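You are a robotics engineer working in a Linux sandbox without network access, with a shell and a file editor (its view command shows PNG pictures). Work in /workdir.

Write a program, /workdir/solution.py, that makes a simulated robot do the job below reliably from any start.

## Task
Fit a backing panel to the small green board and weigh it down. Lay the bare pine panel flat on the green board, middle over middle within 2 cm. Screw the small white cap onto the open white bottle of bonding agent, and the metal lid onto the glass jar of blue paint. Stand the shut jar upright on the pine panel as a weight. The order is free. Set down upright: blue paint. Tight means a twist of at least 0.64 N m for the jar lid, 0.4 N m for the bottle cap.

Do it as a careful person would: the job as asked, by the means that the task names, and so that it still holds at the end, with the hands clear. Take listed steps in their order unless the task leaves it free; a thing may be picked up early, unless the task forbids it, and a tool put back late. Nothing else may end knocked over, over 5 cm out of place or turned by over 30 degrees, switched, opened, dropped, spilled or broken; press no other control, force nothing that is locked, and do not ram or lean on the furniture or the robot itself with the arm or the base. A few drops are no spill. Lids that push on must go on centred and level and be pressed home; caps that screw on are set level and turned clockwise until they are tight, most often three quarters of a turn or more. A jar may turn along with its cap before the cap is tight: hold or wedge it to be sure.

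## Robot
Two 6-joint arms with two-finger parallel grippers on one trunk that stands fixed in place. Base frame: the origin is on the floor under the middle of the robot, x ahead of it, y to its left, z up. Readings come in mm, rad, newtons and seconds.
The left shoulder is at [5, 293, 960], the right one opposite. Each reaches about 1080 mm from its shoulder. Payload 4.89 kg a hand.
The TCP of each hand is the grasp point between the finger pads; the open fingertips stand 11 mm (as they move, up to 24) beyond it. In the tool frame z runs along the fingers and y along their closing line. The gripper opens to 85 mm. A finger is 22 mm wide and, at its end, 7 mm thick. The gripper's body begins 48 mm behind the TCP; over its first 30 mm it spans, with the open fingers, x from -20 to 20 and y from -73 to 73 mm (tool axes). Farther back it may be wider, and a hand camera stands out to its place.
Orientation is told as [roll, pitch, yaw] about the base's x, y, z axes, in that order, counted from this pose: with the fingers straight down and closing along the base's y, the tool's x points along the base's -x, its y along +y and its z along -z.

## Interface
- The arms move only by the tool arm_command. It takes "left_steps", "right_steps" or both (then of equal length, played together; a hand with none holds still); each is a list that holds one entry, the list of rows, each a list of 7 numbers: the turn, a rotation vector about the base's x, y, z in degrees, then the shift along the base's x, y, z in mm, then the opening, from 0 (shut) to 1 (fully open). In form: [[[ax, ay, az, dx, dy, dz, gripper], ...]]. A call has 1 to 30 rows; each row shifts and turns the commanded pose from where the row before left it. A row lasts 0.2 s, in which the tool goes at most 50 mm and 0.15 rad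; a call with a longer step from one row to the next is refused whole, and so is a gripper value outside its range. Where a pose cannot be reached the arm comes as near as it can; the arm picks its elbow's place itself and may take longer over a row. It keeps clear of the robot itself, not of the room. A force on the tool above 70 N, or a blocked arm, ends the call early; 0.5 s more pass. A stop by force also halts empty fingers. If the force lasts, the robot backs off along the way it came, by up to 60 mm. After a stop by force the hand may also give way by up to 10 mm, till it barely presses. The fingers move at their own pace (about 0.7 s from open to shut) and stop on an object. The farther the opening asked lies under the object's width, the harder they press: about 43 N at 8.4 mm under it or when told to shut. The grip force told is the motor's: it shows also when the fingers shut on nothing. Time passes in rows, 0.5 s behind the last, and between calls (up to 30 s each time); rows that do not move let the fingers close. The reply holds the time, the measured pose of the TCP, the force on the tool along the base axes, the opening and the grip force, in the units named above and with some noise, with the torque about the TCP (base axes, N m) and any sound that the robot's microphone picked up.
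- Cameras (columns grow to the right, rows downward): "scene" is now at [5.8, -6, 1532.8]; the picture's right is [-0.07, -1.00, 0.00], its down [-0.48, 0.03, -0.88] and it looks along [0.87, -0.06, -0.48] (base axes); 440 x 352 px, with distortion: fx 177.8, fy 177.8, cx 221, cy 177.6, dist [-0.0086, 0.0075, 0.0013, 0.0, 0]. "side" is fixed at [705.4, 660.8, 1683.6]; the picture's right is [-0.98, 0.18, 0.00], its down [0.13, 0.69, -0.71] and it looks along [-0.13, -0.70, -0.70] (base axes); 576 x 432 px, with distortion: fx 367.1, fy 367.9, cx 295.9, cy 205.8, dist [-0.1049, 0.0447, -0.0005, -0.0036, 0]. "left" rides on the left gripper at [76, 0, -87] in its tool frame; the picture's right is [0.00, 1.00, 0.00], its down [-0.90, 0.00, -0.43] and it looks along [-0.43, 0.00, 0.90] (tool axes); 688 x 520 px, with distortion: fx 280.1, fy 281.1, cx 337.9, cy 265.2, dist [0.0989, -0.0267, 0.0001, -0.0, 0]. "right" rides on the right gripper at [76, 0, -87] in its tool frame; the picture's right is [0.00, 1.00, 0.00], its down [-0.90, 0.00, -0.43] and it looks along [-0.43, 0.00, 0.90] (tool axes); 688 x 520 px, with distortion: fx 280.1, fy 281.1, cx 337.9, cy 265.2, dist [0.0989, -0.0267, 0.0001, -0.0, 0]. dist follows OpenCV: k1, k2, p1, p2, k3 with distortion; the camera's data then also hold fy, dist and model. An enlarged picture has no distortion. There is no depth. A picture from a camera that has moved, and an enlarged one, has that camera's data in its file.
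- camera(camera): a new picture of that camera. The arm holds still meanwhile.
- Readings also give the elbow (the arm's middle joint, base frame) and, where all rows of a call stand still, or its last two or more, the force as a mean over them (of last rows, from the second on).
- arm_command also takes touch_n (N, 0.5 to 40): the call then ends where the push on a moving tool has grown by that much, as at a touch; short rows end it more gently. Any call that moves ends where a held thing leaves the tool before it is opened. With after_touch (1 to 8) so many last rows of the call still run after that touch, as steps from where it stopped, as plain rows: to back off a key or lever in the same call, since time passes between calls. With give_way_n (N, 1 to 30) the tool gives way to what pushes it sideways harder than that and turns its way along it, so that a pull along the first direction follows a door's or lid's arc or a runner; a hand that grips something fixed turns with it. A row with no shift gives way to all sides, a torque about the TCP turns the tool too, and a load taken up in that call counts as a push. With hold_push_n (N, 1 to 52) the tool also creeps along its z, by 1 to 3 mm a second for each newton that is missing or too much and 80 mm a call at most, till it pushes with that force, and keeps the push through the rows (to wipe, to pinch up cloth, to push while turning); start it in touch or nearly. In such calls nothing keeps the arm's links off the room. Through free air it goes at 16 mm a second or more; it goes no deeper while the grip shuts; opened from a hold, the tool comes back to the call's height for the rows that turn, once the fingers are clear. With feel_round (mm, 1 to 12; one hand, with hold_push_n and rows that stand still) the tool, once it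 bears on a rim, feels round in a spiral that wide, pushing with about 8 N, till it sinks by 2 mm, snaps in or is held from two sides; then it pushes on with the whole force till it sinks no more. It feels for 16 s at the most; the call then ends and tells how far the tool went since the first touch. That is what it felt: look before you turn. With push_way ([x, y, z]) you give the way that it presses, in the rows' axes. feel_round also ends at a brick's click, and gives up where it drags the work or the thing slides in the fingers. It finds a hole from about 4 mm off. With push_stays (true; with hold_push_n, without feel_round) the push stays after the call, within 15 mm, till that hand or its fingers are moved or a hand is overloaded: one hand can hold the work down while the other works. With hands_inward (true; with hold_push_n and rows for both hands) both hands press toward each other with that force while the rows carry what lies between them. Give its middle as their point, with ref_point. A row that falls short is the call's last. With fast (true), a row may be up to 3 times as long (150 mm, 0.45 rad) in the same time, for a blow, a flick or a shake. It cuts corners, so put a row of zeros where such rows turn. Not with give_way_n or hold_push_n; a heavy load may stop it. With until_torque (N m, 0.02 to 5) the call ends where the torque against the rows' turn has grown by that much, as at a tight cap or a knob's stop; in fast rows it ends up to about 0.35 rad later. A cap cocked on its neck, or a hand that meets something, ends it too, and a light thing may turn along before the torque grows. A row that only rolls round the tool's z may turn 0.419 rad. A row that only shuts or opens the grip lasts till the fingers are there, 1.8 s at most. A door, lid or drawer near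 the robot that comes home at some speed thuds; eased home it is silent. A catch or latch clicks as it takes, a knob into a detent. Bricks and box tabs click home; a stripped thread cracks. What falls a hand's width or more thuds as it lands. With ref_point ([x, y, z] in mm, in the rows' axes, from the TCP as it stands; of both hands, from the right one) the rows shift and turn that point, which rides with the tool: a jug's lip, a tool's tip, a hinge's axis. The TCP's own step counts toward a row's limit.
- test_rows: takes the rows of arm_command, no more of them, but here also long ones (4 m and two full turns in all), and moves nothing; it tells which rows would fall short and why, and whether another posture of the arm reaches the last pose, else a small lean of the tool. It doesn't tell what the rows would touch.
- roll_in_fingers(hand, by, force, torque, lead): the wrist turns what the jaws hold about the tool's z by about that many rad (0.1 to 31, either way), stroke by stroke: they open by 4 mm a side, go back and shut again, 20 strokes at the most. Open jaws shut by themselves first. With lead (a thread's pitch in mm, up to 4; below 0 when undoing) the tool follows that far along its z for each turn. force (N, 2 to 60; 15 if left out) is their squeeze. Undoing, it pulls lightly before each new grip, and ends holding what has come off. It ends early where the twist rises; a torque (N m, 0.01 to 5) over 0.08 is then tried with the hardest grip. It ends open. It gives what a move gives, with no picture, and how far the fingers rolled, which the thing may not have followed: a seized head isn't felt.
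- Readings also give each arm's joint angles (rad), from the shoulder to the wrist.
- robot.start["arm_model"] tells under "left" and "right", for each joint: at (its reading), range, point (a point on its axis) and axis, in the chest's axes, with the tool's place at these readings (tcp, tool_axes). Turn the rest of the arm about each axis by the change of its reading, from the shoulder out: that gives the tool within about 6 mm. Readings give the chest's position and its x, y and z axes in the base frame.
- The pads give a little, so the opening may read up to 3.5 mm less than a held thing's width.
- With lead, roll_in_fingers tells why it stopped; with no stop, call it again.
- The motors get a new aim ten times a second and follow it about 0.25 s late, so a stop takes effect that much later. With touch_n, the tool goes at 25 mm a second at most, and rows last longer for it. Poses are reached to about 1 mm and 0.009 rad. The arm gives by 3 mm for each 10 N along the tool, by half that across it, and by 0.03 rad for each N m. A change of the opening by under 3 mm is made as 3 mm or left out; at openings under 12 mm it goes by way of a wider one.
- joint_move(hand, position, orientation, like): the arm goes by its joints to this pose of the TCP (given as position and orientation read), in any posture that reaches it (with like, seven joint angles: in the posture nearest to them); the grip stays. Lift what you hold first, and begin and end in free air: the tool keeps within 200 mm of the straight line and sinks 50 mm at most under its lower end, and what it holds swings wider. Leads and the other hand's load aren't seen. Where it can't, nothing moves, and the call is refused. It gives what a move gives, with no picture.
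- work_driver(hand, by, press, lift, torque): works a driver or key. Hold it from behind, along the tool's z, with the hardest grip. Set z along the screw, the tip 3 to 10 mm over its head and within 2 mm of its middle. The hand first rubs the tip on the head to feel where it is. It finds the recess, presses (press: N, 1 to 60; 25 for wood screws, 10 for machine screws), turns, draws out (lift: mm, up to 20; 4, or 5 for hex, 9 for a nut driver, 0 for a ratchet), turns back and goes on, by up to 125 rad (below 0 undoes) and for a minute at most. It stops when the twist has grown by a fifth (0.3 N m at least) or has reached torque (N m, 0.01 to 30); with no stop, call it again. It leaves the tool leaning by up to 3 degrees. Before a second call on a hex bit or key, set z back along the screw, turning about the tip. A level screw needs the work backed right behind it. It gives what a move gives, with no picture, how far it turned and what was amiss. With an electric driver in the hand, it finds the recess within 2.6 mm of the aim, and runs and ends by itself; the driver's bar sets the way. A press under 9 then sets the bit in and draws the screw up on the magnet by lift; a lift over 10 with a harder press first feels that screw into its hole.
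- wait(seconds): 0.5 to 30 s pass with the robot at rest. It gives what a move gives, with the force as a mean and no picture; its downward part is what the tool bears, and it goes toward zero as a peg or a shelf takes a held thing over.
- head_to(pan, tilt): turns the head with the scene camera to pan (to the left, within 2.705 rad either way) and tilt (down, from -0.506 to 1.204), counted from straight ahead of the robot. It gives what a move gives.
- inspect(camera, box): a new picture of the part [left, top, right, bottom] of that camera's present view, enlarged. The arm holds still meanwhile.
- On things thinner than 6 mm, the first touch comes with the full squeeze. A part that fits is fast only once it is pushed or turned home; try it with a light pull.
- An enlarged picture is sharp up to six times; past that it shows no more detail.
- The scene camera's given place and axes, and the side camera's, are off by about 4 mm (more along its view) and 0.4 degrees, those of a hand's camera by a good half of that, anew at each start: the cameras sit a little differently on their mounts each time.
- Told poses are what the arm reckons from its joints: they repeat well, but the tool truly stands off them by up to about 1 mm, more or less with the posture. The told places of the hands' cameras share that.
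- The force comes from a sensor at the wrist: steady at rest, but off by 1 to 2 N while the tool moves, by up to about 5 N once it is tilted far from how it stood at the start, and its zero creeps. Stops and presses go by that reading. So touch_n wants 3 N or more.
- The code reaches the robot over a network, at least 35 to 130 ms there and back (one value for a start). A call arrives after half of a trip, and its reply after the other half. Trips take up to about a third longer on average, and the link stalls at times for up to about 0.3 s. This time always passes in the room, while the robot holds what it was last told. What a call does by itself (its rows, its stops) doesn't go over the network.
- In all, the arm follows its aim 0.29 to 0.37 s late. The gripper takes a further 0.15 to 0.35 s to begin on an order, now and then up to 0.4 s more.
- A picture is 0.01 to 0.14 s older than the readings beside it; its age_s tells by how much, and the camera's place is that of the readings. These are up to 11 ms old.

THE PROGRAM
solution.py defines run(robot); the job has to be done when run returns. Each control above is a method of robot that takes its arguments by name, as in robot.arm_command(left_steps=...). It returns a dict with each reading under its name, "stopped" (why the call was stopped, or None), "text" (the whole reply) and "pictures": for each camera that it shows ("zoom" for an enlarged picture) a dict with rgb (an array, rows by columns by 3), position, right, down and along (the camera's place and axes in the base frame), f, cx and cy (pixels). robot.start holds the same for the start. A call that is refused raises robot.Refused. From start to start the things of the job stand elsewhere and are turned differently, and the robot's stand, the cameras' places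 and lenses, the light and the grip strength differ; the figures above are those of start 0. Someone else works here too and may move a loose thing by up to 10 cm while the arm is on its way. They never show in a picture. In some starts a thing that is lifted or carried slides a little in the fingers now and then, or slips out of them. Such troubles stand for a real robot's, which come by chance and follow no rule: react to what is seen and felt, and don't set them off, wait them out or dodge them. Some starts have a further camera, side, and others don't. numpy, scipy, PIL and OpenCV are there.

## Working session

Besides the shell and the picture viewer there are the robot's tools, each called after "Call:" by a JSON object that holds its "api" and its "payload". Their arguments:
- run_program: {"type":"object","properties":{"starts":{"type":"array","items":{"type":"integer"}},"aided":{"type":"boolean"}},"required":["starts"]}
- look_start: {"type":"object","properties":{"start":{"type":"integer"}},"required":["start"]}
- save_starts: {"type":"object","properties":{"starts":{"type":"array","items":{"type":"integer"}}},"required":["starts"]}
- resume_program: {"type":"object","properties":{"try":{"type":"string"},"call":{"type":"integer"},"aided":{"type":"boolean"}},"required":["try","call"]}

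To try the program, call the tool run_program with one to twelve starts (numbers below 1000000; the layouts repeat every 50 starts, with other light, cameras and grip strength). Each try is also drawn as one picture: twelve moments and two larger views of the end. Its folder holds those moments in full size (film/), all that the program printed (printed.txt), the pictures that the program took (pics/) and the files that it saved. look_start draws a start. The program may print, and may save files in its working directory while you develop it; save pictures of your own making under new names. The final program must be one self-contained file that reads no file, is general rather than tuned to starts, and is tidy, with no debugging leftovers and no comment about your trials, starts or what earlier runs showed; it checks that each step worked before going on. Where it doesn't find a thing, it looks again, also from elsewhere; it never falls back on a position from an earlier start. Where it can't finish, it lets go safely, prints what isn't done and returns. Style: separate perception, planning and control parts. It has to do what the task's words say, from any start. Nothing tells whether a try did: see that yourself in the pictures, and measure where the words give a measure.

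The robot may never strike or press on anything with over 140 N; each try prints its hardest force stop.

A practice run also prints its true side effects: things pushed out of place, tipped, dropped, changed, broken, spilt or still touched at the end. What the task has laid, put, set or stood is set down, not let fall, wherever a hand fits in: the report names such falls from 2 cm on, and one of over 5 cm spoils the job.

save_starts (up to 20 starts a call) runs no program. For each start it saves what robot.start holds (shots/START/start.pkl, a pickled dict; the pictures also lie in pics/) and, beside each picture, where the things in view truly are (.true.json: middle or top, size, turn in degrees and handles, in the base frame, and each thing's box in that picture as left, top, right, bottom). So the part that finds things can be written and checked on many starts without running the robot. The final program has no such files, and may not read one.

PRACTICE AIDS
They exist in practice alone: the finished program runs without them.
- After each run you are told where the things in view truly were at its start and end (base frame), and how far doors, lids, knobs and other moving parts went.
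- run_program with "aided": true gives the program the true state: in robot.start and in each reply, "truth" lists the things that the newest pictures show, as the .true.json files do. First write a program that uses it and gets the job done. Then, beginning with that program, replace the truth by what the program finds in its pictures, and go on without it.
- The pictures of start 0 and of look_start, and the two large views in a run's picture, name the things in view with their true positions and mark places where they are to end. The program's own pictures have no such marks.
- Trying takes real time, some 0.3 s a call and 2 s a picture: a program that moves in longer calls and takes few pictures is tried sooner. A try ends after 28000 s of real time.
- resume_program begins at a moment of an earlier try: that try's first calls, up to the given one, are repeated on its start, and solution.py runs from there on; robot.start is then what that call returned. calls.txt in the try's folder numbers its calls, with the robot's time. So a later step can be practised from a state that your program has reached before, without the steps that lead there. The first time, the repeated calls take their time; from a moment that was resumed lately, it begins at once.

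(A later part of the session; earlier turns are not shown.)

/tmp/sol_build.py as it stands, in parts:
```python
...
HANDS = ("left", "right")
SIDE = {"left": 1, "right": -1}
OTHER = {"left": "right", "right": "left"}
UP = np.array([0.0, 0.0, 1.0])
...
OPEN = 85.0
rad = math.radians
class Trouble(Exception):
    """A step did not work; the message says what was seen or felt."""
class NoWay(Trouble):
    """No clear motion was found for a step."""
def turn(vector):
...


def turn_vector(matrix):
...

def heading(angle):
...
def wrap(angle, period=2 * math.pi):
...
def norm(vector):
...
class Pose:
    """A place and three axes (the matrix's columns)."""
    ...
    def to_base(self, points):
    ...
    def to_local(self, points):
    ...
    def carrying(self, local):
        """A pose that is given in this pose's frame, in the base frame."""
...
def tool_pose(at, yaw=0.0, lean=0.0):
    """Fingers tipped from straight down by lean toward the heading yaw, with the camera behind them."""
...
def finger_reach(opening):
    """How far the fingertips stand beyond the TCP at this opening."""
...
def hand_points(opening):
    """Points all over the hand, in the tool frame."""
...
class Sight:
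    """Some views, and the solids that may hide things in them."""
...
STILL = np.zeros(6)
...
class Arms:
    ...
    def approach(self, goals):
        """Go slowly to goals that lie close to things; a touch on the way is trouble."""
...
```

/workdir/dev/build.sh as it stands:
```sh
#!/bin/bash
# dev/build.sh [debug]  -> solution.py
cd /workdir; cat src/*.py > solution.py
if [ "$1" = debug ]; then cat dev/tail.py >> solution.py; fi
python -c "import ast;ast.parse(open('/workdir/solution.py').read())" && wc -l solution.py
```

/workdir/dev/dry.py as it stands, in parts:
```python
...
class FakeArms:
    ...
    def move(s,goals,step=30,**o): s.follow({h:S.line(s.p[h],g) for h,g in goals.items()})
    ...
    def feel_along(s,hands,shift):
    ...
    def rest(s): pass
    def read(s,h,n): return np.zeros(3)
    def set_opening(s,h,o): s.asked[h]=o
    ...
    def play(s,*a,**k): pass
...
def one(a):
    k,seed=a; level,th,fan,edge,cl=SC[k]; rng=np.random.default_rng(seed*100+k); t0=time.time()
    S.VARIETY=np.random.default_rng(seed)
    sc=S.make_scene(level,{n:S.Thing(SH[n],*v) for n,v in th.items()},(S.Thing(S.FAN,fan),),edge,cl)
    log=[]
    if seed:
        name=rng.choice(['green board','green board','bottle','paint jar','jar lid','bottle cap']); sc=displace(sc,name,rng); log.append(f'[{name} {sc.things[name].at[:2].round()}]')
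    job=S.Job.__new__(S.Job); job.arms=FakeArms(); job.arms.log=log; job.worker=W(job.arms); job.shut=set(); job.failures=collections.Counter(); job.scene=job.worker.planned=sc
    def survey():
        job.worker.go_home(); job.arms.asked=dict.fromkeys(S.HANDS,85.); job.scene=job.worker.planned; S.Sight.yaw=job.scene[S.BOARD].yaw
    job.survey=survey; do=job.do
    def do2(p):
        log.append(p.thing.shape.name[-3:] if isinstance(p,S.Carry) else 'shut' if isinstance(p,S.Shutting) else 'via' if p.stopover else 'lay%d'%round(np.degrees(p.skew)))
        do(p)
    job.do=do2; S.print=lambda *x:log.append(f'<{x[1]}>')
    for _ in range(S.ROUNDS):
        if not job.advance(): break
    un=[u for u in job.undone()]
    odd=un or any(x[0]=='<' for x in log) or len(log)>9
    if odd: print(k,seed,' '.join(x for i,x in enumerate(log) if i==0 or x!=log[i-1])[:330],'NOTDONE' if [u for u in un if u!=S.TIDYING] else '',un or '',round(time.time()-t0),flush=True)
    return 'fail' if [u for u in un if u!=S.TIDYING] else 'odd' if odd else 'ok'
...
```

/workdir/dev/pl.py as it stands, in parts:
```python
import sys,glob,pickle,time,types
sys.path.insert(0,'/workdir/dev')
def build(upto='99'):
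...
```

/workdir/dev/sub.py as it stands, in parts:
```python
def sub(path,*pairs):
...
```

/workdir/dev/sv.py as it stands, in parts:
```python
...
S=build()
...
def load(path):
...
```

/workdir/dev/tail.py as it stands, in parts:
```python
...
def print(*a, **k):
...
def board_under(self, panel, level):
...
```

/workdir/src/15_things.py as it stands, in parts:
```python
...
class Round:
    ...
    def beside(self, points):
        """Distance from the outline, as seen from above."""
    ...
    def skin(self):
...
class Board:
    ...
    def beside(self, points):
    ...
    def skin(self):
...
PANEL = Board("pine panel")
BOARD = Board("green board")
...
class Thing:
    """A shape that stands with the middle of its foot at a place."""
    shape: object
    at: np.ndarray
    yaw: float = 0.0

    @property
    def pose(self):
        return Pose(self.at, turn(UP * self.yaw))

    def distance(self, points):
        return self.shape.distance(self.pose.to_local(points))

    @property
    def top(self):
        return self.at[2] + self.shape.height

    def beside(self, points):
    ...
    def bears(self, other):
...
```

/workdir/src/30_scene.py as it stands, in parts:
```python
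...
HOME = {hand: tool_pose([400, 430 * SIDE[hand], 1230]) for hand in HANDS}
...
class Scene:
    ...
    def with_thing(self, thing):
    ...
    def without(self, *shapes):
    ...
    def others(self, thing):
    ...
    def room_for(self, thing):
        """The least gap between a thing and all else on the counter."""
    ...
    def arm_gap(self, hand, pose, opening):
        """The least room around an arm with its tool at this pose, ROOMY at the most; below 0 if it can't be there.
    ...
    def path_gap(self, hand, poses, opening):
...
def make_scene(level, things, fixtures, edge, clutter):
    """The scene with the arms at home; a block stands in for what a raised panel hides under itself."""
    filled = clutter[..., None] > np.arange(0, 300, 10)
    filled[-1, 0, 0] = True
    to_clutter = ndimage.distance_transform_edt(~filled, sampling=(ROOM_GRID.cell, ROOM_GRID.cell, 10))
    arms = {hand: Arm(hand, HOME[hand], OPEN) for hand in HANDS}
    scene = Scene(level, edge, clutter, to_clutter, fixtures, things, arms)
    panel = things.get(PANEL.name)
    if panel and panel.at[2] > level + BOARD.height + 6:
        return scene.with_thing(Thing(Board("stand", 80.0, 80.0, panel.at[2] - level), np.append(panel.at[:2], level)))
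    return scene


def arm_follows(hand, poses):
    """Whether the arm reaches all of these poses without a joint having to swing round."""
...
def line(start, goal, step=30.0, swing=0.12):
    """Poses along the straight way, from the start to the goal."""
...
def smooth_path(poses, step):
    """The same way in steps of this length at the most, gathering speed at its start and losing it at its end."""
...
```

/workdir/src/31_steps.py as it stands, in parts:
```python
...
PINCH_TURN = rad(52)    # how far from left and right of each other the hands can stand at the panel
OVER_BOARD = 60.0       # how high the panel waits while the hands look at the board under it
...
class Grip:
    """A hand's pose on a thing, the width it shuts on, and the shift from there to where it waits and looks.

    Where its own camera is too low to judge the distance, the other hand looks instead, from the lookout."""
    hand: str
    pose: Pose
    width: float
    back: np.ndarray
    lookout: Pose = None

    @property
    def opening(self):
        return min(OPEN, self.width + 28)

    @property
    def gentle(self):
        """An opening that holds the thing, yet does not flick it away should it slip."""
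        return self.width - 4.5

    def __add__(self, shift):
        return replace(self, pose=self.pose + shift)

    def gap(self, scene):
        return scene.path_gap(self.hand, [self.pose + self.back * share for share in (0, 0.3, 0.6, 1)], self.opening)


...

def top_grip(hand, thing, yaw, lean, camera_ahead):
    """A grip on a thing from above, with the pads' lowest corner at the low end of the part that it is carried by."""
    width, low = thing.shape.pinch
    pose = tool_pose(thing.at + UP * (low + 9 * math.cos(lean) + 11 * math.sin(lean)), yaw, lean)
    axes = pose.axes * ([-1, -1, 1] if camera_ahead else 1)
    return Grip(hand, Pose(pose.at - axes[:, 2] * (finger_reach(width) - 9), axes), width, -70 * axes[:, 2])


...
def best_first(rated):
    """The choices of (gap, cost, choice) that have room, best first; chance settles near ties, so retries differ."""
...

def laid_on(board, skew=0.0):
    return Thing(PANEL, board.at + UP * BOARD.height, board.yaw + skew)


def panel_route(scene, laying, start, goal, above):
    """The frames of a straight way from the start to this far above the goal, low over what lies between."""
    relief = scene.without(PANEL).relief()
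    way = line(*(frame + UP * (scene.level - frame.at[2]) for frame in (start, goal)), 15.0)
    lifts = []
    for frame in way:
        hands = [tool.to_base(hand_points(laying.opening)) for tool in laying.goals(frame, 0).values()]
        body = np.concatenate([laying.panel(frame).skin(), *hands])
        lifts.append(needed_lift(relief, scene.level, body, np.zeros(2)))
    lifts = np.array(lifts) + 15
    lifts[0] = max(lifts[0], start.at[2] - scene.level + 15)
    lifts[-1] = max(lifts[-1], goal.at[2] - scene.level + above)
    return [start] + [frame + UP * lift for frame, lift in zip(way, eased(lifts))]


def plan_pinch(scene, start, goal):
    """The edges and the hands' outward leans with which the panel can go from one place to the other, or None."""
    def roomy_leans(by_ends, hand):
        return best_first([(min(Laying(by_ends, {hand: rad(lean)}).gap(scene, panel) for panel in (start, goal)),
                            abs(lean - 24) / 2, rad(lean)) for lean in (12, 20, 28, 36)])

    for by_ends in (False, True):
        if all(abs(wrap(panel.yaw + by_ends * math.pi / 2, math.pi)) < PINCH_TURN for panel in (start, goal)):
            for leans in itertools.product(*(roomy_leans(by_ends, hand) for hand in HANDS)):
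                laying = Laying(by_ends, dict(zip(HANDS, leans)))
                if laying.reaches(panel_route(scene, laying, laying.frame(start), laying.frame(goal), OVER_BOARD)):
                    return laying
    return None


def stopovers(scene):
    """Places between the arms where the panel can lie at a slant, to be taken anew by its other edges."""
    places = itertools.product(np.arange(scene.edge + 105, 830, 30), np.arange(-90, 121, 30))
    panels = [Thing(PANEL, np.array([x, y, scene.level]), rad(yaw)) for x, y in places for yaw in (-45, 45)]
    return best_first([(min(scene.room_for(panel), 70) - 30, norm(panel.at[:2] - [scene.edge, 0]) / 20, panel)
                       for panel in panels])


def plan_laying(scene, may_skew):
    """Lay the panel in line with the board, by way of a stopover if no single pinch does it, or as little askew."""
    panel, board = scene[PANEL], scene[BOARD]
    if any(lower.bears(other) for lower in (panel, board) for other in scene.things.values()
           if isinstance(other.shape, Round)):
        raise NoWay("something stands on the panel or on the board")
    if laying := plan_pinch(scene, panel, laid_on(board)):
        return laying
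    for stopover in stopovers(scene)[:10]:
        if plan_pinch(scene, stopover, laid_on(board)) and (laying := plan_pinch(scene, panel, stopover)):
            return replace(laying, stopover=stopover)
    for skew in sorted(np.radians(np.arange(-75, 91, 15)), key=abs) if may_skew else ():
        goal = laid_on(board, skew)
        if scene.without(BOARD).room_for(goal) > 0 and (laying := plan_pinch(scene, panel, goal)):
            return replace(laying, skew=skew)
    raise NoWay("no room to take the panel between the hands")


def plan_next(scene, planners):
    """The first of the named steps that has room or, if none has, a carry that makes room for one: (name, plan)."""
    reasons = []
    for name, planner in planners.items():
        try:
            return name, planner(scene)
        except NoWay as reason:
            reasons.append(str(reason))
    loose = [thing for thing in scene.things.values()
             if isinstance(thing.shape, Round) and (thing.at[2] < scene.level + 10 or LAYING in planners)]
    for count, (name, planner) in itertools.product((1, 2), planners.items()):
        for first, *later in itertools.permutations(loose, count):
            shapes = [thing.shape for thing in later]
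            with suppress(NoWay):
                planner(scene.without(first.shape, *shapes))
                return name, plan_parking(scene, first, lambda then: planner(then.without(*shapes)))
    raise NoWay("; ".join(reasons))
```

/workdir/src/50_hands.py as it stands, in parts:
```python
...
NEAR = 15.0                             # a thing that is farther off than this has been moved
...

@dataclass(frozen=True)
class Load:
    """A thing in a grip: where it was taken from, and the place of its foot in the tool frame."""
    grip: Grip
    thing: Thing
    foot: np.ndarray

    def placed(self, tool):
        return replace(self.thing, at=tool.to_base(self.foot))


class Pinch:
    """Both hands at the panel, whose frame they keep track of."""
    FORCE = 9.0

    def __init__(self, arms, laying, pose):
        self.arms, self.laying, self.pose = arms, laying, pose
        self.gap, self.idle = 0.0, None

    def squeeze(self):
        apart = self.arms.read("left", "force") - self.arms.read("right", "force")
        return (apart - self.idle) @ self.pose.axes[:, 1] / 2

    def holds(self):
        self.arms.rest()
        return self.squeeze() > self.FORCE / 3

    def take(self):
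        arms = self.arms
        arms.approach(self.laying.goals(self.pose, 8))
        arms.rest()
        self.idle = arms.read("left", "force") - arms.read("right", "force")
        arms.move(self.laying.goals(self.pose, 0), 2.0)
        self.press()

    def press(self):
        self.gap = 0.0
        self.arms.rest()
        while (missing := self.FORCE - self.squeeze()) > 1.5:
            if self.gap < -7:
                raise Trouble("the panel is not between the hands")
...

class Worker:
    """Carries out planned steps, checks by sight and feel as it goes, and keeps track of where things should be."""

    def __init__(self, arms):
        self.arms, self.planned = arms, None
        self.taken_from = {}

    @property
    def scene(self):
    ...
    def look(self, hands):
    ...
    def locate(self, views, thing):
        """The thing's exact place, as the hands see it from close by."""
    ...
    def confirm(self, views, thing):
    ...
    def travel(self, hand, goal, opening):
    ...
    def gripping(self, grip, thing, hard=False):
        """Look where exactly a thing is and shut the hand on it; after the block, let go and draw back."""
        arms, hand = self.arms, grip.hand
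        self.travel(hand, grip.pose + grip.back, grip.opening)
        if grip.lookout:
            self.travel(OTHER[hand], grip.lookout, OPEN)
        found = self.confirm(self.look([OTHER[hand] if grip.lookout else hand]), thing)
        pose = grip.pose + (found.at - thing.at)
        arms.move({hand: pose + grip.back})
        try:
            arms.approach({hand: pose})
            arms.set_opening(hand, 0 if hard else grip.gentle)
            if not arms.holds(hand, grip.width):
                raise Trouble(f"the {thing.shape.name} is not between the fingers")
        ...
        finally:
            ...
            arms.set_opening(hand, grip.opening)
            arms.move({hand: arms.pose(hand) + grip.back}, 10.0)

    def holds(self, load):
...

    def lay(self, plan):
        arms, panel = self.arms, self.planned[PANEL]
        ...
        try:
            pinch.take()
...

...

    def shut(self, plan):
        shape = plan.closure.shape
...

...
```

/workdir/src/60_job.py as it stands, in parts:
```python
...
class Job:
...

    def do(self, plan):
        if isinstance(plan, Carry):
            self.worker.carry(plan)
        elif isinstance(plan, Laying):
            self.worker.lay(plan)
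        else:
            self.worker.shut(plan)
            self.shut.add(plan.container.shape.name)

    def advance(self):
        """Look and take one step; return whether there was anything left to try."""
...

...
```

```bash
cd /workdir && rm -rf src_bak6b && cat > /tmp/e1.py <<'E'
import sys; sys.path.insert(0,'/workdir/dev')
from sub import sub
sub('15_things.py',
('''    """A shape that stands with the middle of its foot at a place."""
    shape: object
    at: np.ndarray
    yaw: float = 0.0

    @property
    def pose(self):
        return Pose(self.at, turn(UP * self.yaw))
''','''    """A shape that stands with the middle of its foot at a place; only the held panel is ever at a slope."""
    shape: object
    at: np.ndarray
    yaw: float = 0.0
    slope: float = 0.0

    @cached_property
    def pose(self):
        return Pose(self.at, turn(UP * self.yaw) @ turn([0, self.slope, 0]))
'''))
sub('30_scene.py',
('''        return scene.with_thing(Thing(Board("stand", 80.0, 80.0, panel.at[2] - level), np.append(panel.at[:2], level)))
''','''        stand = Board("stand", 80.0, 80.0, panel.at[2] - level)
        return scene.with_thing(Thing(stand, np.append(panel.at[:2], level), panel.yaw))
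'''))
sub('31_steps.py',
('''    lookout: Pose = None

    @property
    def opening(self):
        return min(OPEN, self.width + 28)
''','''    lookout: Pose = None
    play: float = 28.0

    @property
    def opening(self):
        return min(OPEN, self.width + self.play)
'''),
(('''@dataclass(frozen=True)
class Laying:''','''def top_grip('''),'''@dataclass(frozen=True)
class Pinching:
    """The panel is wider than the jaws, so the hands' open fingertips bear on its long sides or on its ends.

    It goes onto the board, this far askew, or only as far as a stopover."""
    by_ends: bool
    leans: dict
    skew: float = 0.0
    stopover: Thing = None

    @property
    def opening(self):
        return 55.0 if self.by_ends else OPEN

    def frame(self, panel):
        """The pose under the panel's middle whose y axis points to the left hand."""
        return replace(panel, yaw=wrap(panel.yaw + self.by_ends * math.pi / 2, math.pi)).pose

    def panel(self, frame):
        return Thing(PANEL, frame.at, wrap(turn_vector(frame.axes)[2] - self.by_ends * math.pi / 2, math.pi))

    def laid_on(self, board):
        return Thing(PANEL, board.at + UP * BOARD.height, board.yaw + self.skew)

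    def goals(self, frame, gap=0.0):
        """The hands' poses with their fingertips this far from the panel."""
        span = (PANEL.length if self.by_ends else PANEL.width) / 2 + gap
        return {hand: frame.carrying(pushing_pose([0, SIDE[hand] * span, 0], -SIDE[hand] * math.pi / 2, lean,
                                                  self.opening)) for hand, lean in self.leans.items()}

    def gap(self, scene, panel):
        """The least room for the hands as they come down to the panel."""
        around = replace(scene.without(PANEL, BOARD), arms={})
        return min(around.arm_gap(hand, pose + UP * rise, self.opening)
                   for hand, pose in self.goals(self.frame(panel), 8).items() for rise in (0, 30, 60, 90))

    def passes(self, scene, frames):
        return all(arm_follows(hand, [self.goals(frame)[hand] for frame in frames]) for hand in HANDS)


@dataclass(frozen=True)
class Tipping:
    """One hand takes the end of the panel that juts out from its stand, by the faces, with the camera to one side.

    On its way it tips the panel to a slope, stands the far end on the board and lets the near end sink on a finger."""
    hand: str
    camera_side: int
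    source: Thing
    slope: float
    yaw: float
    opening = PANEL.height

    @property
    def grip(self):
        pose = self.goals(self.source.pose)[self.hand]
        lookout = tool_pose(self.source.at + [0, -SIDE[self.hand] * 60, 170])
        return Grip(self.hand, pose, PANEL.height, -70 * pose.axes[:, 2], lookout, play=51)

    def frame(self, panel):
        """The pose under the middle of the panel, were it let down, whose x axis points away from the hand."""
        return panel.pose

    def panel(self, frame):
        slope = self.slope * min(1.0, norm((frame.at - self.source.at)[:2]) / 200)
        middle = frame.to_base(PANEL.length / 2 * np.array([1 - math.cos(slope), 0, math.sin(slope)]))
        return Thing(PANEL, middle, turn_vector(frame.axes)[2], slope)

    def laid_on(self, board):
        """The far end has to stand on the board, so the panel lies a little short."""
        yaw = self.yaw + wrap(board.yaw - self.yaw, math.pi)
        return Thing(PANEL, board.at + UP * BOARD.height - 6 * heading(yaw), yaw)

    def goals(self, frame, gap=0.0):
        place = [32 - gap - PANEL.length / 2 - finger_reach(PANEL.height), 0, PANEL.height / 2]
        axes = np.array([[0, 0, 1], [self.camera_side, 0, 0], [0, self.camera_side, 0]])
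        return {self.hand: self.panel(frame).pose.carrying(Pose(np.array(place), axes))}

    def way_down(self, frame):
        """The opened hand's poses as it lets the near end sink till the finger is just over the board and draws out."""
        tool, first = self.goals(frame)[self.hand], self.panel(frame).slope - rad(9)
        sink = tool.to_base(hand_points(self.grip.opening))[:, 2].min() - frame.at[2] - 3
        slopes = np.linspace(first, math.asin(math.sin(first) - sink / PANEL.length), 20)
        ends = frame.to_base([[-PANEL.length * math.cos(slope), 0, PANEL.length * math.sin(slope)] for slope in slopes])
        poses = [tool + (end - ends[0]) for end in ends]
        return poses + line(poses[-1], poses[-1] + frame.axes[:, 0] * -28, 2.5)[1:]

    def gap(self, scene, panel):
        poses = self.way_down(panel.pose)
        poses = poses[::5] + line(poses[-1], poses[-1] + poses[-1].axes[:, 2] * -70)
        return scene.without(PANEL, BOARD).path_gap(self.hand, poses, self.grip.opening)

    def passes(self, scene, frames):
        poses = [self.goals(frame)[self.hand] for frame in frames]
        return scene.without(PANEL).path_gap(self.hand, poses, self.opening) > 2


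@dataclass(frozen=True)
class Nudge:
    """Open fingertips come down at one pose beside the panel and push it to another, where it is flush."""
    hand: str
    beside: Pose
    flush: Pose
    opening = 55.0


def pushing_pose(place, yaw, lean, opening):
    """The tool, with the front edges of its open fingertips on the side of a panel whose foot is at this place."""
    tips = tool_pose(place + UP * 12, yaw, lean)
    return tips + tips.axes @ [11, 0, -finger_reach(opening)]


'''),
('''def laid_on(board, skew=0.0):
    return Thing(PANEL, board.at + UP * BOARD.height, board.yaw + skew)


''',''),
('laying.goals(frame, 0).values()','laying.goals(frame).values()'),
(('def plan_pinch(','def stopovers('),'''def plan_pinch(scene, start, goal):
    """The edges and the hands' outward leans with which the panel can go from one place to the other, or None."""
    def roomy_leans(by_ends, hand):
        return best_first([(min(Pinching(by_ends, {hand: rad(lean)}).gap(scene, panel) for panel in (start, goal)),
                            abs(lean - 24) / 2, rad(lean)) for lean in (12, 20, 28, 36)])

    for by_ends in (False, True):
        if all(abs(wrap(panel.yaw + by_ends * math.pi / 2, math.pi)) < PINCH_TURN for panel in (start, goal)):
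            for leans in itertools.product(*(roomy_leans(by_ends, hand) for hand in HANDS)):
                laying = Pinching(by_ends, dict(zip(HANDS, leans)))
                if route_to(scene, laying, laying.frame(start), goal):
                    return laying
    return None


def plan_tipping(scene, panel, board):
    """The way in which one hand can take the panel from its stand and lay it, or None."""
    rated = []
    for hand, camera_side, slope, about in itertools.product(HANDS, (1, -1), (42, 50, 58), (0, math.pi)):
        laying = Tipping(hand, camera_side, panel, rad(slope), board.yaw + about)
        gap = min(laying.grip.gap(scene.without(PANEL)), laying.gap(scene, laying.laid_on(board)))
        rated.append((gap, slope / 2, laying))
    return next((laying for laying in best_first(rated) if route_to(scene, laying, panel.pose, laying.laid_on(board))),
                None)


def plan_nudge(scene, panel, board):
    """A push on the side of the panel that juts out most over the board, or None."""
    offset = board.pose.to_local(panel.at)[:2]
    axis = np.abs(offset).argmax()
    outward = board.pose.axes[:, axis] * np.sign(offset[axis])
    flush = panel.at + outward * ((BOARD.length, BOARD.width)[axis] / 2 - abs(offset[axis]))
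    back = outward * (((panel.skin() - flush) @ outward).max() + 8)
    rated = []
    for hand, lean, flip in itertools.product(HANDS, (0, 20), (1, -1)):
        pose = pushing_pose(flush, math.atan2(-outward[1], -outward[0]), rad(lean), Nudge.opening)
        pose = Pose(pose.at, pose.axes * [flip, flip, 1])
        poses = line(pose, pose + back) + line(pose + back, pose + (back + UP * 90))
        gap = scene.without(PANEL, BOARD).path_gap(hand, poses, Nudge.opening)
        rated.append((gap, -2 * flip - lean / 10, Nudge(hand, pose + back, pose)))
    return next(iter(best_first(rated)), None)


'''),
('''def plan_pinch(scene, start''','''def route_to(scene, laying, start, panel):
    """The frames from the start to where the panel waits above its place, or None if the hands can't lay it there."""
    route = panel_route(scene, laying, start, laying.frame(panel), OVER_BOARD)
    return route if laying.gap(scene, panel) >= 2 and laying.passes(scene, route) else None


def plan_pinch(scene, start'''),
(('def plan_laying(','def plan_next('),'''def plan_laying(scene, may_skew):
    """Lay the panel in line with the board: by one pinch or two, else with one hand, else as little askew as can be."""
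    panel, board = scene[PANEL], scene[BOARD]
    goal = Thing(PANEL, board.at + UP * BOARD.height, board.yaw)
    if any(lower.bears(other) for lower in (panel, board) for other in scene.things.values()
           if isinstance(other.shape, Round)):
        raise NoWay("something stands on the panel or on the board")
    if laying := plan_pinch(scene, panel, goal):
        return laying
    for stopover in stopovers(scene)[:10]:
        if plan_pinch(scene, stopover, goal) and (laying := plan_pinch(scene, panel, stopover)):
            return replace(laying, stopover=stopover)
    if laying := (plan_nudge if board.bears(panel) else plan_tipping)(scene, panel, board):
        return laying
    for skew in sorted(np.radians(np.arange(-75, 91, 15)), key=abs) if may_skew else ():
        askew = replace(goal, yaw=goal.yaw + skew)
        if scene.without(BOARD).room_for(askew) > 0 and (laying := plan_pinch(scene, panel, askew)):
            return replace(laying, skew=skew)
    raise NoWay("no room to take and lay the panel")


'''))
sub('50_hands.py',
(('class Pinch:','class Worker:'),'''class PanelHold:
    """The hands that hold the panel, whose frame they keep track of."""

    def __init__(self, arms, laying, pose):
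        self.arms, self.laying, self.pose = arms, laying, pose
        self.hands, self.gap = list(laying.goals(pose)), 0.0

    def follow(self, poses, step=20.0):
        poses, first = smooth_path(poses, step), self.hands[0]
        try:
            self.arms.follow({hand: [self.laying.goals(pose, self.gap)[hand] for pose in poses] for hand in self.hands})
        finally:
            tool = self.arms.pose(first).at
            self.pose = min(poses[::-1], key=lambda pose: norm(self.laying.goals(pose)[first].at - tool) // 5)

    def set_down(self, goal):
        """Lower the panel to a goal; return whether it has met something there."""
        self.follow([self.pose, goal + UP * max(8.0, self.pose.at[2] - goal.at[2]), goal + UP * 8], 10.0)
        height = self.arms.pose(self.hands[0]).at[2]
        touched = self.arms.feel_along(self.hands, UP * -16)
        self.pose += UP * (self.arms.pose(self.hands[0]).at[2] - height)
        return touched


class EndHold(PanelHold):
    def holds(self):
        self.arms.rest()
        return self.arms.holds(self.laying.hand, PANEL.height)

    def let_sink(self, goal):
        hand = self.laying.hand
        for opening in np.linspace(PANEL.height + 4, self.laying.grip.opening, 5):
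            self.arms.set_opening(hand, opening)
        self.arms.follow({hand: [self.arms.pose(hand), *self.laying.way_down(goal)]})


class Pinch(PanelHold):
    FORCE = 9.0
    idle = None

    def squeeze(self):
        apart = self.arms.read("left", "force") - self.arms.read("right", "force")
        return (apart - self.idle) @ self.pose.axes[:, 1] / 2

    def holds(self):
        self.arms.rest()
        return self.squeeze() > self.FORCE / 3

    def take(self):
        arms = self.arms
        arms.approach(self.laying.goals(self.pose, 8))
        arms.rest()
        self.idle = arms.read("left", "force") - arms.read("right", "force")
        arms.move(self.laying.goals(self.pose), 2.0)
        self.press()

    def press(self):
        self.gap = 0.0
        self.arms.rest()
        while (missing := self.FORCE - self.squeeze()) > 1.5:
            if self.gap < -7:
                raise Trouble("the panel is not between the hands")
            inward = min(2.0, missing / 2.6)
            self.shift_outward(-inward)
            self.gap -= inward

    def shift_outward(self, distance):
        count = math.ceil(abs(distance) / 2)
        step = np.concatenate([np.zeros(3), self.pose.axes[:, 1] * distance / count])
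        self.arms.play({hand: [SIDE[hand] * step] * count + [STILL] * 3 for hand in HANDS})

    def let_go(self):
        if self.idle is not None:
            self.shift_outward(4 - self.gap)
        self.arms.move({hand: self.arms.pose(hand) + UP * 80 for hand in HANDS}, 15.0)


'''),
('''            arms.move({hand: arms.pose(hand) + grip.back}, 10.0)
''','''            arms.move({hand: arms.pose(hand) + arms.pose(hand).axes @ (grip.back @ pose.axes)}, 10.0)
'''),
(('    def lay(self, plan):','    def shut(self'),'''    def pinch(self, plan):
        arms, panel = self.arms, self.planned[PANEL]
        for hand, pose in plan.goals(plan.frame(panel) + UP * 90, 8).items():
            self.travel(hand, pose, plan.opening)
        panel = self.confirm(self.look(HANDS), panel)
        arms.move(plan.goals(plan.frame(panel) + UP * 90, 8))
        hold = Pinch(arms, plan, plan.frame(panel))
        try:
            hold.take()
            with self.laying_back(hold, panel):
                if plan.stopover:
                    self.lay_at(hold, plan.stopover)
                else:
                    self.lay_on_board(hold)
        finally:
            hold.let_go()

    def tip(self, plan):
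        with self.gripping(plan.grip, plan.source, hard=True) as load:
            plan = replace(plan, source=replace(plan.source, at=load.thing.at))
            hold = EndHold(self.arms, plan, plan.source.pose)
            self.travel(OTHER[plan.hand], HOME[OTHER[plan.hand]], OPEN)
            with self.laying_back(hold, plan.source):
                board = self.hover_over_board(hold)
                panel = plan.laid_on(board)
                touched = hold.set_down(panel.pose)
                self.planned = self.planned.with_thing(plan.panel(hold.pose))
                self.confirm(self.look(hold.hands), board)
                if not touched:
                    raise Trouble("nothing was felt under the panel")
            self.planned = self.planned.with_thing(panel)
            hold.let_sink(panel.pose)

    def nudge(self, plan):
        arms, hand = self.arms, plan.hand
        self.travel(hand, plan.beside + UP * 90, plan.opening)
        self.confirm(self.look([hand]), self.planned[PANEL])
        try:
            arms.approach({hand: plan.beside})
            arms.move({hand: plan.flush}, 3.0, touch_n=12)
        finally:
            arms.move({hand: plan.beside}, 10.0)
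            arms.move({hand: plan.beside + UP * 90}, 15.0)

    @contextmanager
    def laying_back(self, hold, panel):
        """If the block meets trouble while the panel is still held, lay that down where it came from."""
        try:
            yield
        except Trouble:
            if hold.holds():
                self.lay_at(hold, panel)
            raise

    def lay_at(self, hold, panel):
        goal = hold.laying.frame(panel)
        hold.follow(panel_route(self.scene, hold.laying, hold.pose, goal, 15))
        hold.set_down(goal)
        self.planned = self.planned.with_thing(panel)

    def hover_over_board(self, hold):
        """Bring the held panel above the board, follow that if it is moved meanwhile, and return it as it shows."""
        laying = hold.laying
        for _ in range(4):
            board = self.planned[BOARD]
            route = route_to(self.scene, laying, hold.pose, laying.laid_on(board))
            if route is None:
                break
            hold.follow(route)
            if not hold.holds():
                raise Trouble("the panel has slipped out")
            self.planned = self.planned.with_thing(laying.panel(hold.pose))
            found = self.locate(self.look(hold.hands), board)
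            if norm(found.at - board.at) < NEAR:
                return found
        raise Trouble("the green board has been moved")

    def lay_on_board(self, hold):
        """Lay the pinched panel on the board, and lift it again if that has been moved at the last moment."""
        for _ in range(3):
            found = self.hover_over_board(hold)
            panel = hold.laying.laid_on(found)
            touched = hold.set_down(hold.laying.frame(panel))
            self.planned = self.planned.with_thing(panel)
            board = Sight(self.look(HANDS), self.planned.others(found)).board_under(panel, self.planned.level)
            if touched and norm(board.at - found.at) < 10:
                return
            self.planned = self.planned.with_thing(board)
            hold.press()
        raise Trouble("the green board has been moved")

'''))
sub('60_job.py',
(('    def do(self, plan):','    def advance('),'''    def do(self, plan):
        worker = self.worker
        ways = {Carry: worker.carry, Pinching: worker.pinch, Tipping: worker.tip, Nudge: worker.nudge,
                Shutting: worker.shut}
        ways[type(plan)](plan)
        if isinstance(plan, Shutting):
            self.shut.add(plan.container.shape.name)

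'''))
sub('/workdir/dev/tail.py',
('''    elif isinstance(plan, Laying):''','''    elif isinstance(plan, Tipping): print('STEP lay tip', plan.hand, plan.camera_side, np.degrees([plan.slope, plan.yaw]))
    elif isinstance(plan, Nudge): print('STEP lay nudge', plan.hand, plan.beside.at, plan.flush.at)
    elif isinstance(plan, Pinching):'''))
sub('/workdir/dev/dry.py',
("'via' if p.stopover","'tip%d/%d/%d'%(p.camera_side,round(np.degrees(p.slope)),round(np.degrees(p.yaw))) if isinstance(p,S.Tipping) else 'nudge' if isinstance(p,S.Nudge) else 'via' if p.stopover"),
("or len(log)>9","or len(log)>9 or any(x[:3]=='tip' for x in log)"))
E
python /tmp/e1.py && cd dev && cat > q12.py <<'E'
import sys
from dry import *
for a in sys.argv[1:]:
    print(a, one(tuple(map(int,a.split(',')))))
E
OMP_NUM_THREADS=1 python q12.py 45,0 46,0 47,0 40,0 28,0 0,0
```

```text
45 0 tip1/42/-21 jar shut jar tle shut tle   8
45,0 odd
46 0 tip1/50/78 jar shut jar tle shut tle   8
46,0 odd
47 0 tip-1/42/19 jar shut jar tle shut tle   9
47,0 odd
40 0 tip-1/42/27 jar shut jar tle shut tle   8
40,0 odd
28 0 tip-1/42/-90 jar shut jar tle shut tle   10
28,0 odd
0,0 ok
```

```bash
cd /workdir && dev/build.sh debug && ls runs | tail -3
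```

```text
2177 solution.py
034_start47
034_start48
034_start49
```

Call:
{"api": "run_program", "payload": {"starts": [45], "aided": true}}

```text
start 45: the program ran to its end; ended at 524 s after 240 calls; force stops 0; side effects: none; picture: runs/035_start45/film.png
truly, at the start (base frame, mm): pine sample board middle [670.0, -250.0, 994.0], turned 180.0 degrees; green sample board middle [814.0, 442.0, 919.0], turned 159.0 degrees; spare bonding agent bottle middle [760.0, -351.0, 976.0], turned 26.0 degrees; blue paint jar middle [901.0, 138.0, 961.0], turned 74.0 degrees
truly, at the end (base frame, mm): pine sample board middle [816.0, 443.0, 938.0], turned 159.0 degrees; green sample board middle [814.0, 442.0, 919.0], turned 159.0 degrees; spare bonding agent bottle middle [761.0, -351.0, 976.0], turned 26.0 degrees; blue paint jar middle [816.0, 440.0, 999.0], turned 73.0 degrees; sponge middle [658.0, 420.0, 926.0]; wax polish tin lid middle [670.0, -250.0, 983.0], turned 180.0 degrees; bottle cap middle [761.0, -351.0, 1040.0], turned 101.0 degrees; wax polish tin middle [670.0, -250.0, 945.0], turned 180.0 degrees
truly, parts that move: desk fan vanes turns from 0 (shut) to 180 (open) degrees: 0 at the start, 0 to 0 on the way, 0 at the end; desk fan speed dial turns from 0 (shut) to 120 (open) degrees: 0 at the start, 0 to 0 on the way, 0 at the end; cleaner spray bottle trigger turns from 0 (shut) to 20 (open) degrees: -0 at the start, -0 to -0 on the way, -0 at the end; top right counter drawer slides from 0 (shut) to 475 (open) mm: 0 at the start, 0 to 0 on the way, 0 at the end; second right counter drawer slides from 0 (shut) to 475 (open) mm: 0 at the start, 0 to 0 on the way, 0 at the end; left counter cupboard door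 turns from 0 (shut) to 94 (open) degrees: 0 at the start, 0 to 0 on the way, 0 at the end
The job is done.
END t 523.6 cpu 65
```

```bash
cd /workdir && cat runs/035_start45/log.txt | head -70 | cut -c1-230; ls runs/035_start45 runs/035_start45/pics | head -70
```

```text
   #1 t2 l8 [600.3, 339.7, 1229.5] F[0.3, -0.2, 0.5] M0.0 op85.1 g0.1 q-0.12 r8 [600.1, -340.1, 1230.1] F[1.1, 1.8, 0.1] M-0.09 op85.1 g0.1 q-0.11   
   #4 t4 l6 [620.0, 135.3, 1231.0] F[0.7, 0.7, 0.3] M-0.01 op85.1 g0.1 q0.28 r6 [620.2, -134.3, 1230.0] F[1.2, 1.3, -0.7] M-0.06 op85.1 g0.1 q0.27   
   #7 t8 l13 [719.3, 230.3, 1149.6] F[0.1, -0.2, 0.9] M0.0 op85.1 g0.1 q-1.31 r13 [719.8, -231.3, 1149.4] F[-1.3, 0.4, 0.1] M0.0 op85.1 g0.1 q-1.31   
SURVEY #9 t8 level 910.2 cpu 3.9  
  bottle [ 759.58 -350.93  910.18] 0.70 err [-0.42  0.07  0.18]
  paint jar [902.62 138.72 910.18] 0.60 err [1.62 0.72 0.18]
  pine panel [ 669.94 -249.83  985.39] 0.85 err [-0.06  0.17  0.39] dyaw -0.1
  green board [814.97 442.4  910.18] 0.64 err [0.97 0.4  0.18] dyaw -0.1
  bottle cap [650.54 -49.47 910.18] 0.78 err [0.54 0.53 0.18]
  jar lid [630.67 150.72 910.18] 0.79 err [0.67 0.72 0.18]
   #10 t16 l13 [399.9, 429.0, 1229.2] F[0.7, 0.1, -0.2] M-0.01 op85.1 g0.2 q-0.43 r13 [400.1, -429.6, 1230.1] F[-0.1, 1.1, 0.3] M0.0 op85.1 g0.0 q-0.43   
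STEP lay tip left 1 [ 42.  -21.1]
   #11 t24 l30 [527.4, -248.9, 1081.4] F[0.1, 0.3, 0.8] M-0.06 op70.3 g0.1 q-1.58   
   #12 t26 l4 [527.8, -249.1, 994.8] F[-1.1, 0.2, 0.9] M-0.01 op70.3 g0.0 q-1.57   
   #13 t29 r11 [670.2, -310.2, 1155.3] F[-0.2, 0.5, 0.5] M0.0 op85.1 g0.1 q-0.04   
  track pine panel moved [-0.01 -0.01  0.  ] support 0.86 err [-0.07  0.15  0.39] dyaw -0.1
  track pine panel moved [0.94 0.15 0.  ] support 0.86 err [-0.06  0.15  0.39] dyaw -0.1
  track pine panel moved [-12.47   0.08   0.  ] support 0.50 err [34.53  0.08  0.39] dyaw -0.1
  track pine panel moved [ -5.85 -10.94   0.  ] support 0.16 err [ 38.15 -34.94   0.39] dyaw -86.0
  track pine panel moved [  6.86 -11.75   0.  ] support 0.03 err [71.86 15.25  0.39] dyaw 64.9
   #15 t30 l2 [527.8, -250.1, 994.8] F[-0.2, 0.8, 0.6] M-0.12 op70.3 g0.0 q-1.57   
   #16 t34 l15 [598.1, -249.9, 994.6] F[-0.7, 0.4, 0.8] M-0.06 op70.3 g0.2 q-1.57 {'touch_n': 8}  
   #17 t36 l1 [598.0, -249.9, 994.8] F[-0.6, 0.7, 0.4] M-0.11 op18.8 g29.3 q-1.57   
   #18 t39 r11 [400.5, -429.6, 1229.8] F[0.0, 1.0, -0.6] M-0.01 op85.1 g0.0 q-0.43   
   #19 t46 l30 [728.1, 174.6, 1130.8] F[0.0, -0.3, -0.7] M0.03 op18.8 g28.5 q-1.62   
      truth: mple board [670.0, -250.0, 995.0] -> [781.0, 163.0, 1082.0] tilt 42
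   #20 t50 l20 [784.6, 454.2, 1098.3] F[0.1, -0.8, 0.4] M0.08 op18.8 g29.3 q-2.16   
      truth: mple board [781.0, 163.0, 1082.0] -> [835.0, 435.0, 1050.0] tilt 42
   #21 t52 l0 [784.6, 454.1, 1098.4] F[0.3, -1.0, 0.4] M0.09 op18.8 g28.7 q-2.16 r0 [400.3, -429.6, 1229.9] F[-0.4, 1.9, 0.2] M0.0 op85.1 g0.1 q-0.43 {'seconds': 0.5}  
  track green board moved [0.17 0.08 0.  ] support 0.78 err [1.15 0.48 0.18] dyaw -0.1
  track green board moved [-0.85 -0.54  0.  ] support 0.78 err [1.15 0.46 0.18] dyaw -0.2
   #23 t55 l11 [785.2, 454.3, 1046.6] F[0.0, -0.4, 0.2] M0.06 op18.8 g29.5 q-2.16   
      truth: mple board [835.0, 435.0, 1050.0] -> [835.0, 435.0, 998.0] tilt 42
   #24 t58 l13 [784.3, 454.5, 1037.8] F[0.1, 0.2, 0.7] M-0.01 op18.8 g28.8 q-2.16 {'touch_n': 4} stopped in row 11 (left hand): the force on the tool changed by as much as was asked; the commanded pose now lies on the row's line, 
  track green board moved [-0.86 -1.41  0.  ] support 0.65 err [ 0.3  -0.95  0.18] dyaw 1.7
  track green board moved [-1.06 -0.04  0.  ] support 0.59 err [0.94 0.96 0.18] dyaw 2.0
  track green board moved [-4.99 -6.44  0.  ] support 0.61 err [-44.99 -20.44   0.18] dyaw 89.8
   #26 t59 l1 [785.2, 454.4, 1037.4] F[-0.3, 0.1, 0.6] M0.01 op23.2 g0.1 q-2.16   
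   #27 t61 l1 [785.2, 454.4, 1037.4] F[-0.3, -0.2, 0.7] M0.04 op35.6 g0.5 q-2.16   
   #28 t62 l1 [785.2, 454.5, 1037.3] F[-0.4, -0.3, 0.6] M0.05 op46.5 g0.4 q-2.16   
   #29 t64 l1 [785.2, 454.5, 1037.2] F[-0.2, -0.2, 0.7] M0.04 op58.5 g0.1 q-2.16   
   #30 t65 l1 [785.3, 454.7, 1038.3] F[-0.4, -0.4, 0.7] M0.07 op70.8 g0.3 q-2.16   
   #31 t72 l30 [739.2, 470.4, 975.4] F[0.4, -0.3, 1.2] M0.03 op70.3 g0.1 q-2.22   
      truth: mple board [827.0, 438.0, 980.0] -> [816.0, 442.0, 938.0] tilt 0
   #32 t73 l3 [736.0, 472.3, 974.9] F[0.6, 0.2, 1.6] M-0.04 op70.3 g0.0 q-2.23   
   #33 t74 l1 [736.0, 472.3, 974.9] F[0.6, 0.1, 1.8] M-0.02 op70.3 g0.0 q-2.23   
   #34 t74 l1 [736.0, 472.3, 974.9] F[0.6, 0.1, 1.6] M-0.02 op70.3 g0.0 q-2.23   
   #35 t77 l9 [686.7, 490.5, 1021.5] F[0.1, -0.1, 1.2] M0.01 op70.3 g0.1 q-2.31   
   #36 t81 l18 [399.3, 429.9, 1230.3] F[-0.1, -0.4, 0.4] M0.0 op70.3 g0.1 q-0.43   
   #37 t83 l6 [600.5, 339.5, 1228.7] F[0.7, 0.6, 0.5] M-0.03 op85.1 g0.1 q-0.11 r6 [600.4, -340.0, 1229.1] F[1.5, 1.5, 0.6] M-0.09 op85.1 g0.2 q-0.12   
   #40 t85 l6 [619.9, 135.8, 1231.3] F[0.2, 0.2, 0.2] M-0.01 op85.1 g0.0 q0.27 r6 [620.1, -134.7, 1230.7] F[1.2, 0.9, 0.9] M-0.05 op85.1 g0.0 q0.29   
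   #43 t89 l13 [719.9, 229.8, 1149.2] F[0.2, -0.1, 0.2] M0.0 op85.1 g0.0 q-1.32 r13 [719.3, -229.9, 1150.4] F[-0.2, 0.7, -0.2] M-0.01 op85.1 g0.0 q-1.32   
SURVEY #45 t89 level 910.2 cpu 6.9  
  bottle [ 759.62 -350.97  910.18] 0.75 err [-0.38  0.03  0.18]
  paint jar [902.28 138.62 910.18] 0.60 err [1.28 0.62 0.18]
  pine panel [816.9  443.24 928.58] 0.75 err [ 0.9   1.24 -0.42] dyaw -0.4
  green board [816.   443.   910.18] 0.41 err [2.   1.   0.18] dyaw -0.4
  bottle cap [650.45 -49.43 910.18] 0.79 err [0.45 0.57 0.18]
  jar lid [630.55 150.6  910.18] 0.80 err [0.55 0.6  0.18]
   #46 t99 l13 [398.7, 430.2, 1229.7] F[0.4, 0.3, 0.3] M0.0 op85.1 g0.1 q-0.43 r13 [400.1, -430.1, 1229.5] F[-0.1, 1.5, -0.1] M0.0 op85.1 g0.0 q-0.43   
STEP carry paint jar [902.28 138.62 910.18] -> [607.5   45.   910.18] left lean 30
   #47 t106 l19 [864.8, 148.9, 1077.4] F[0.7, -0.2, 1.6] M0.02 op85.1 g0.1 q-0.10   
  track paint jar moved [ 0.83 -0.14  0.  ] support 0.74 err [2.11 0.48 0.18]
  track paint jar moved [0.12 1.27 0.  ] support 0.73 err [2.12 0.27 0.18]
  track paint jar moved [  8.46 -11.27   0.  ] support 0.10 err [-55.54 125.73   0.18]
  track paint jar moved [-0.06 -5.76  0.  ] support 0.31 err [-43.06 119.24   0.18]
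   #49 t107 l2 [865.6, 148.8, 1078.5] F[0.2, 0.0, 1.3] M-0.01 op85.1 g0.1 q-0.10   
   #50 t111 l16 [898.1, 139.5, 1016.9] F[0.8, 0.3, 1.6] M-0.02 op85.1 g0.1 q-0.09 {'touch_n': 8}  
   #51 t112 l2 [899.3, 139.4, 1017.0] F[0.8, 0.1, 1.1] M0.0 op85.1 g0.0 q-0.09   
   #52 t114 l1 [899.2, 139.3, 1017.0] F[0.1, 0.1, 1.1] M0.0 op67.5 g16.8 q-0.09   
runs/035_start45:
009_survey.pkl
014_look.pkl
022_look.pkl
025_look.pkl
045_survey.pkl
048_look.pkl
069_survey.pkl
073_look.pkl
077_look.pkl
079_look.pkl
085_look.pkl
118_survey.pkl
121_look.pkl
128_look.pkl
144_survey.pkl
147_look.pkl
167_survey.pkl
171_look.pkl
175_look.pkl
177_look.pkl
183_look.pkl
215_survey.pkl
218_look.pkl
239_survey.pkl
calls.txt
film
film.png
log.txt
pics
printed.txt
solution.py

runs/035_start45/pics:
000_left.json
000_left.png
000_right.json
000_right.png
000_scene.json
000_scene.png
000_side.json
000_side.png
002_left.json
002_left.png
003_right.json
003_right.png
005_left.json
005_left.png
006_right.json
006_right.png
009_left.json
009_left.png
010_right.json
010_right.png
017_right.json
017_right.png
029_left.json
029_left.png
033_left.json
033_left.png
050_left.json
050_left.png
051_right.json
051_right.png
053_left.json
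053_left.png
054_right.json
054_right.png
057_left.json
057_left.png
```

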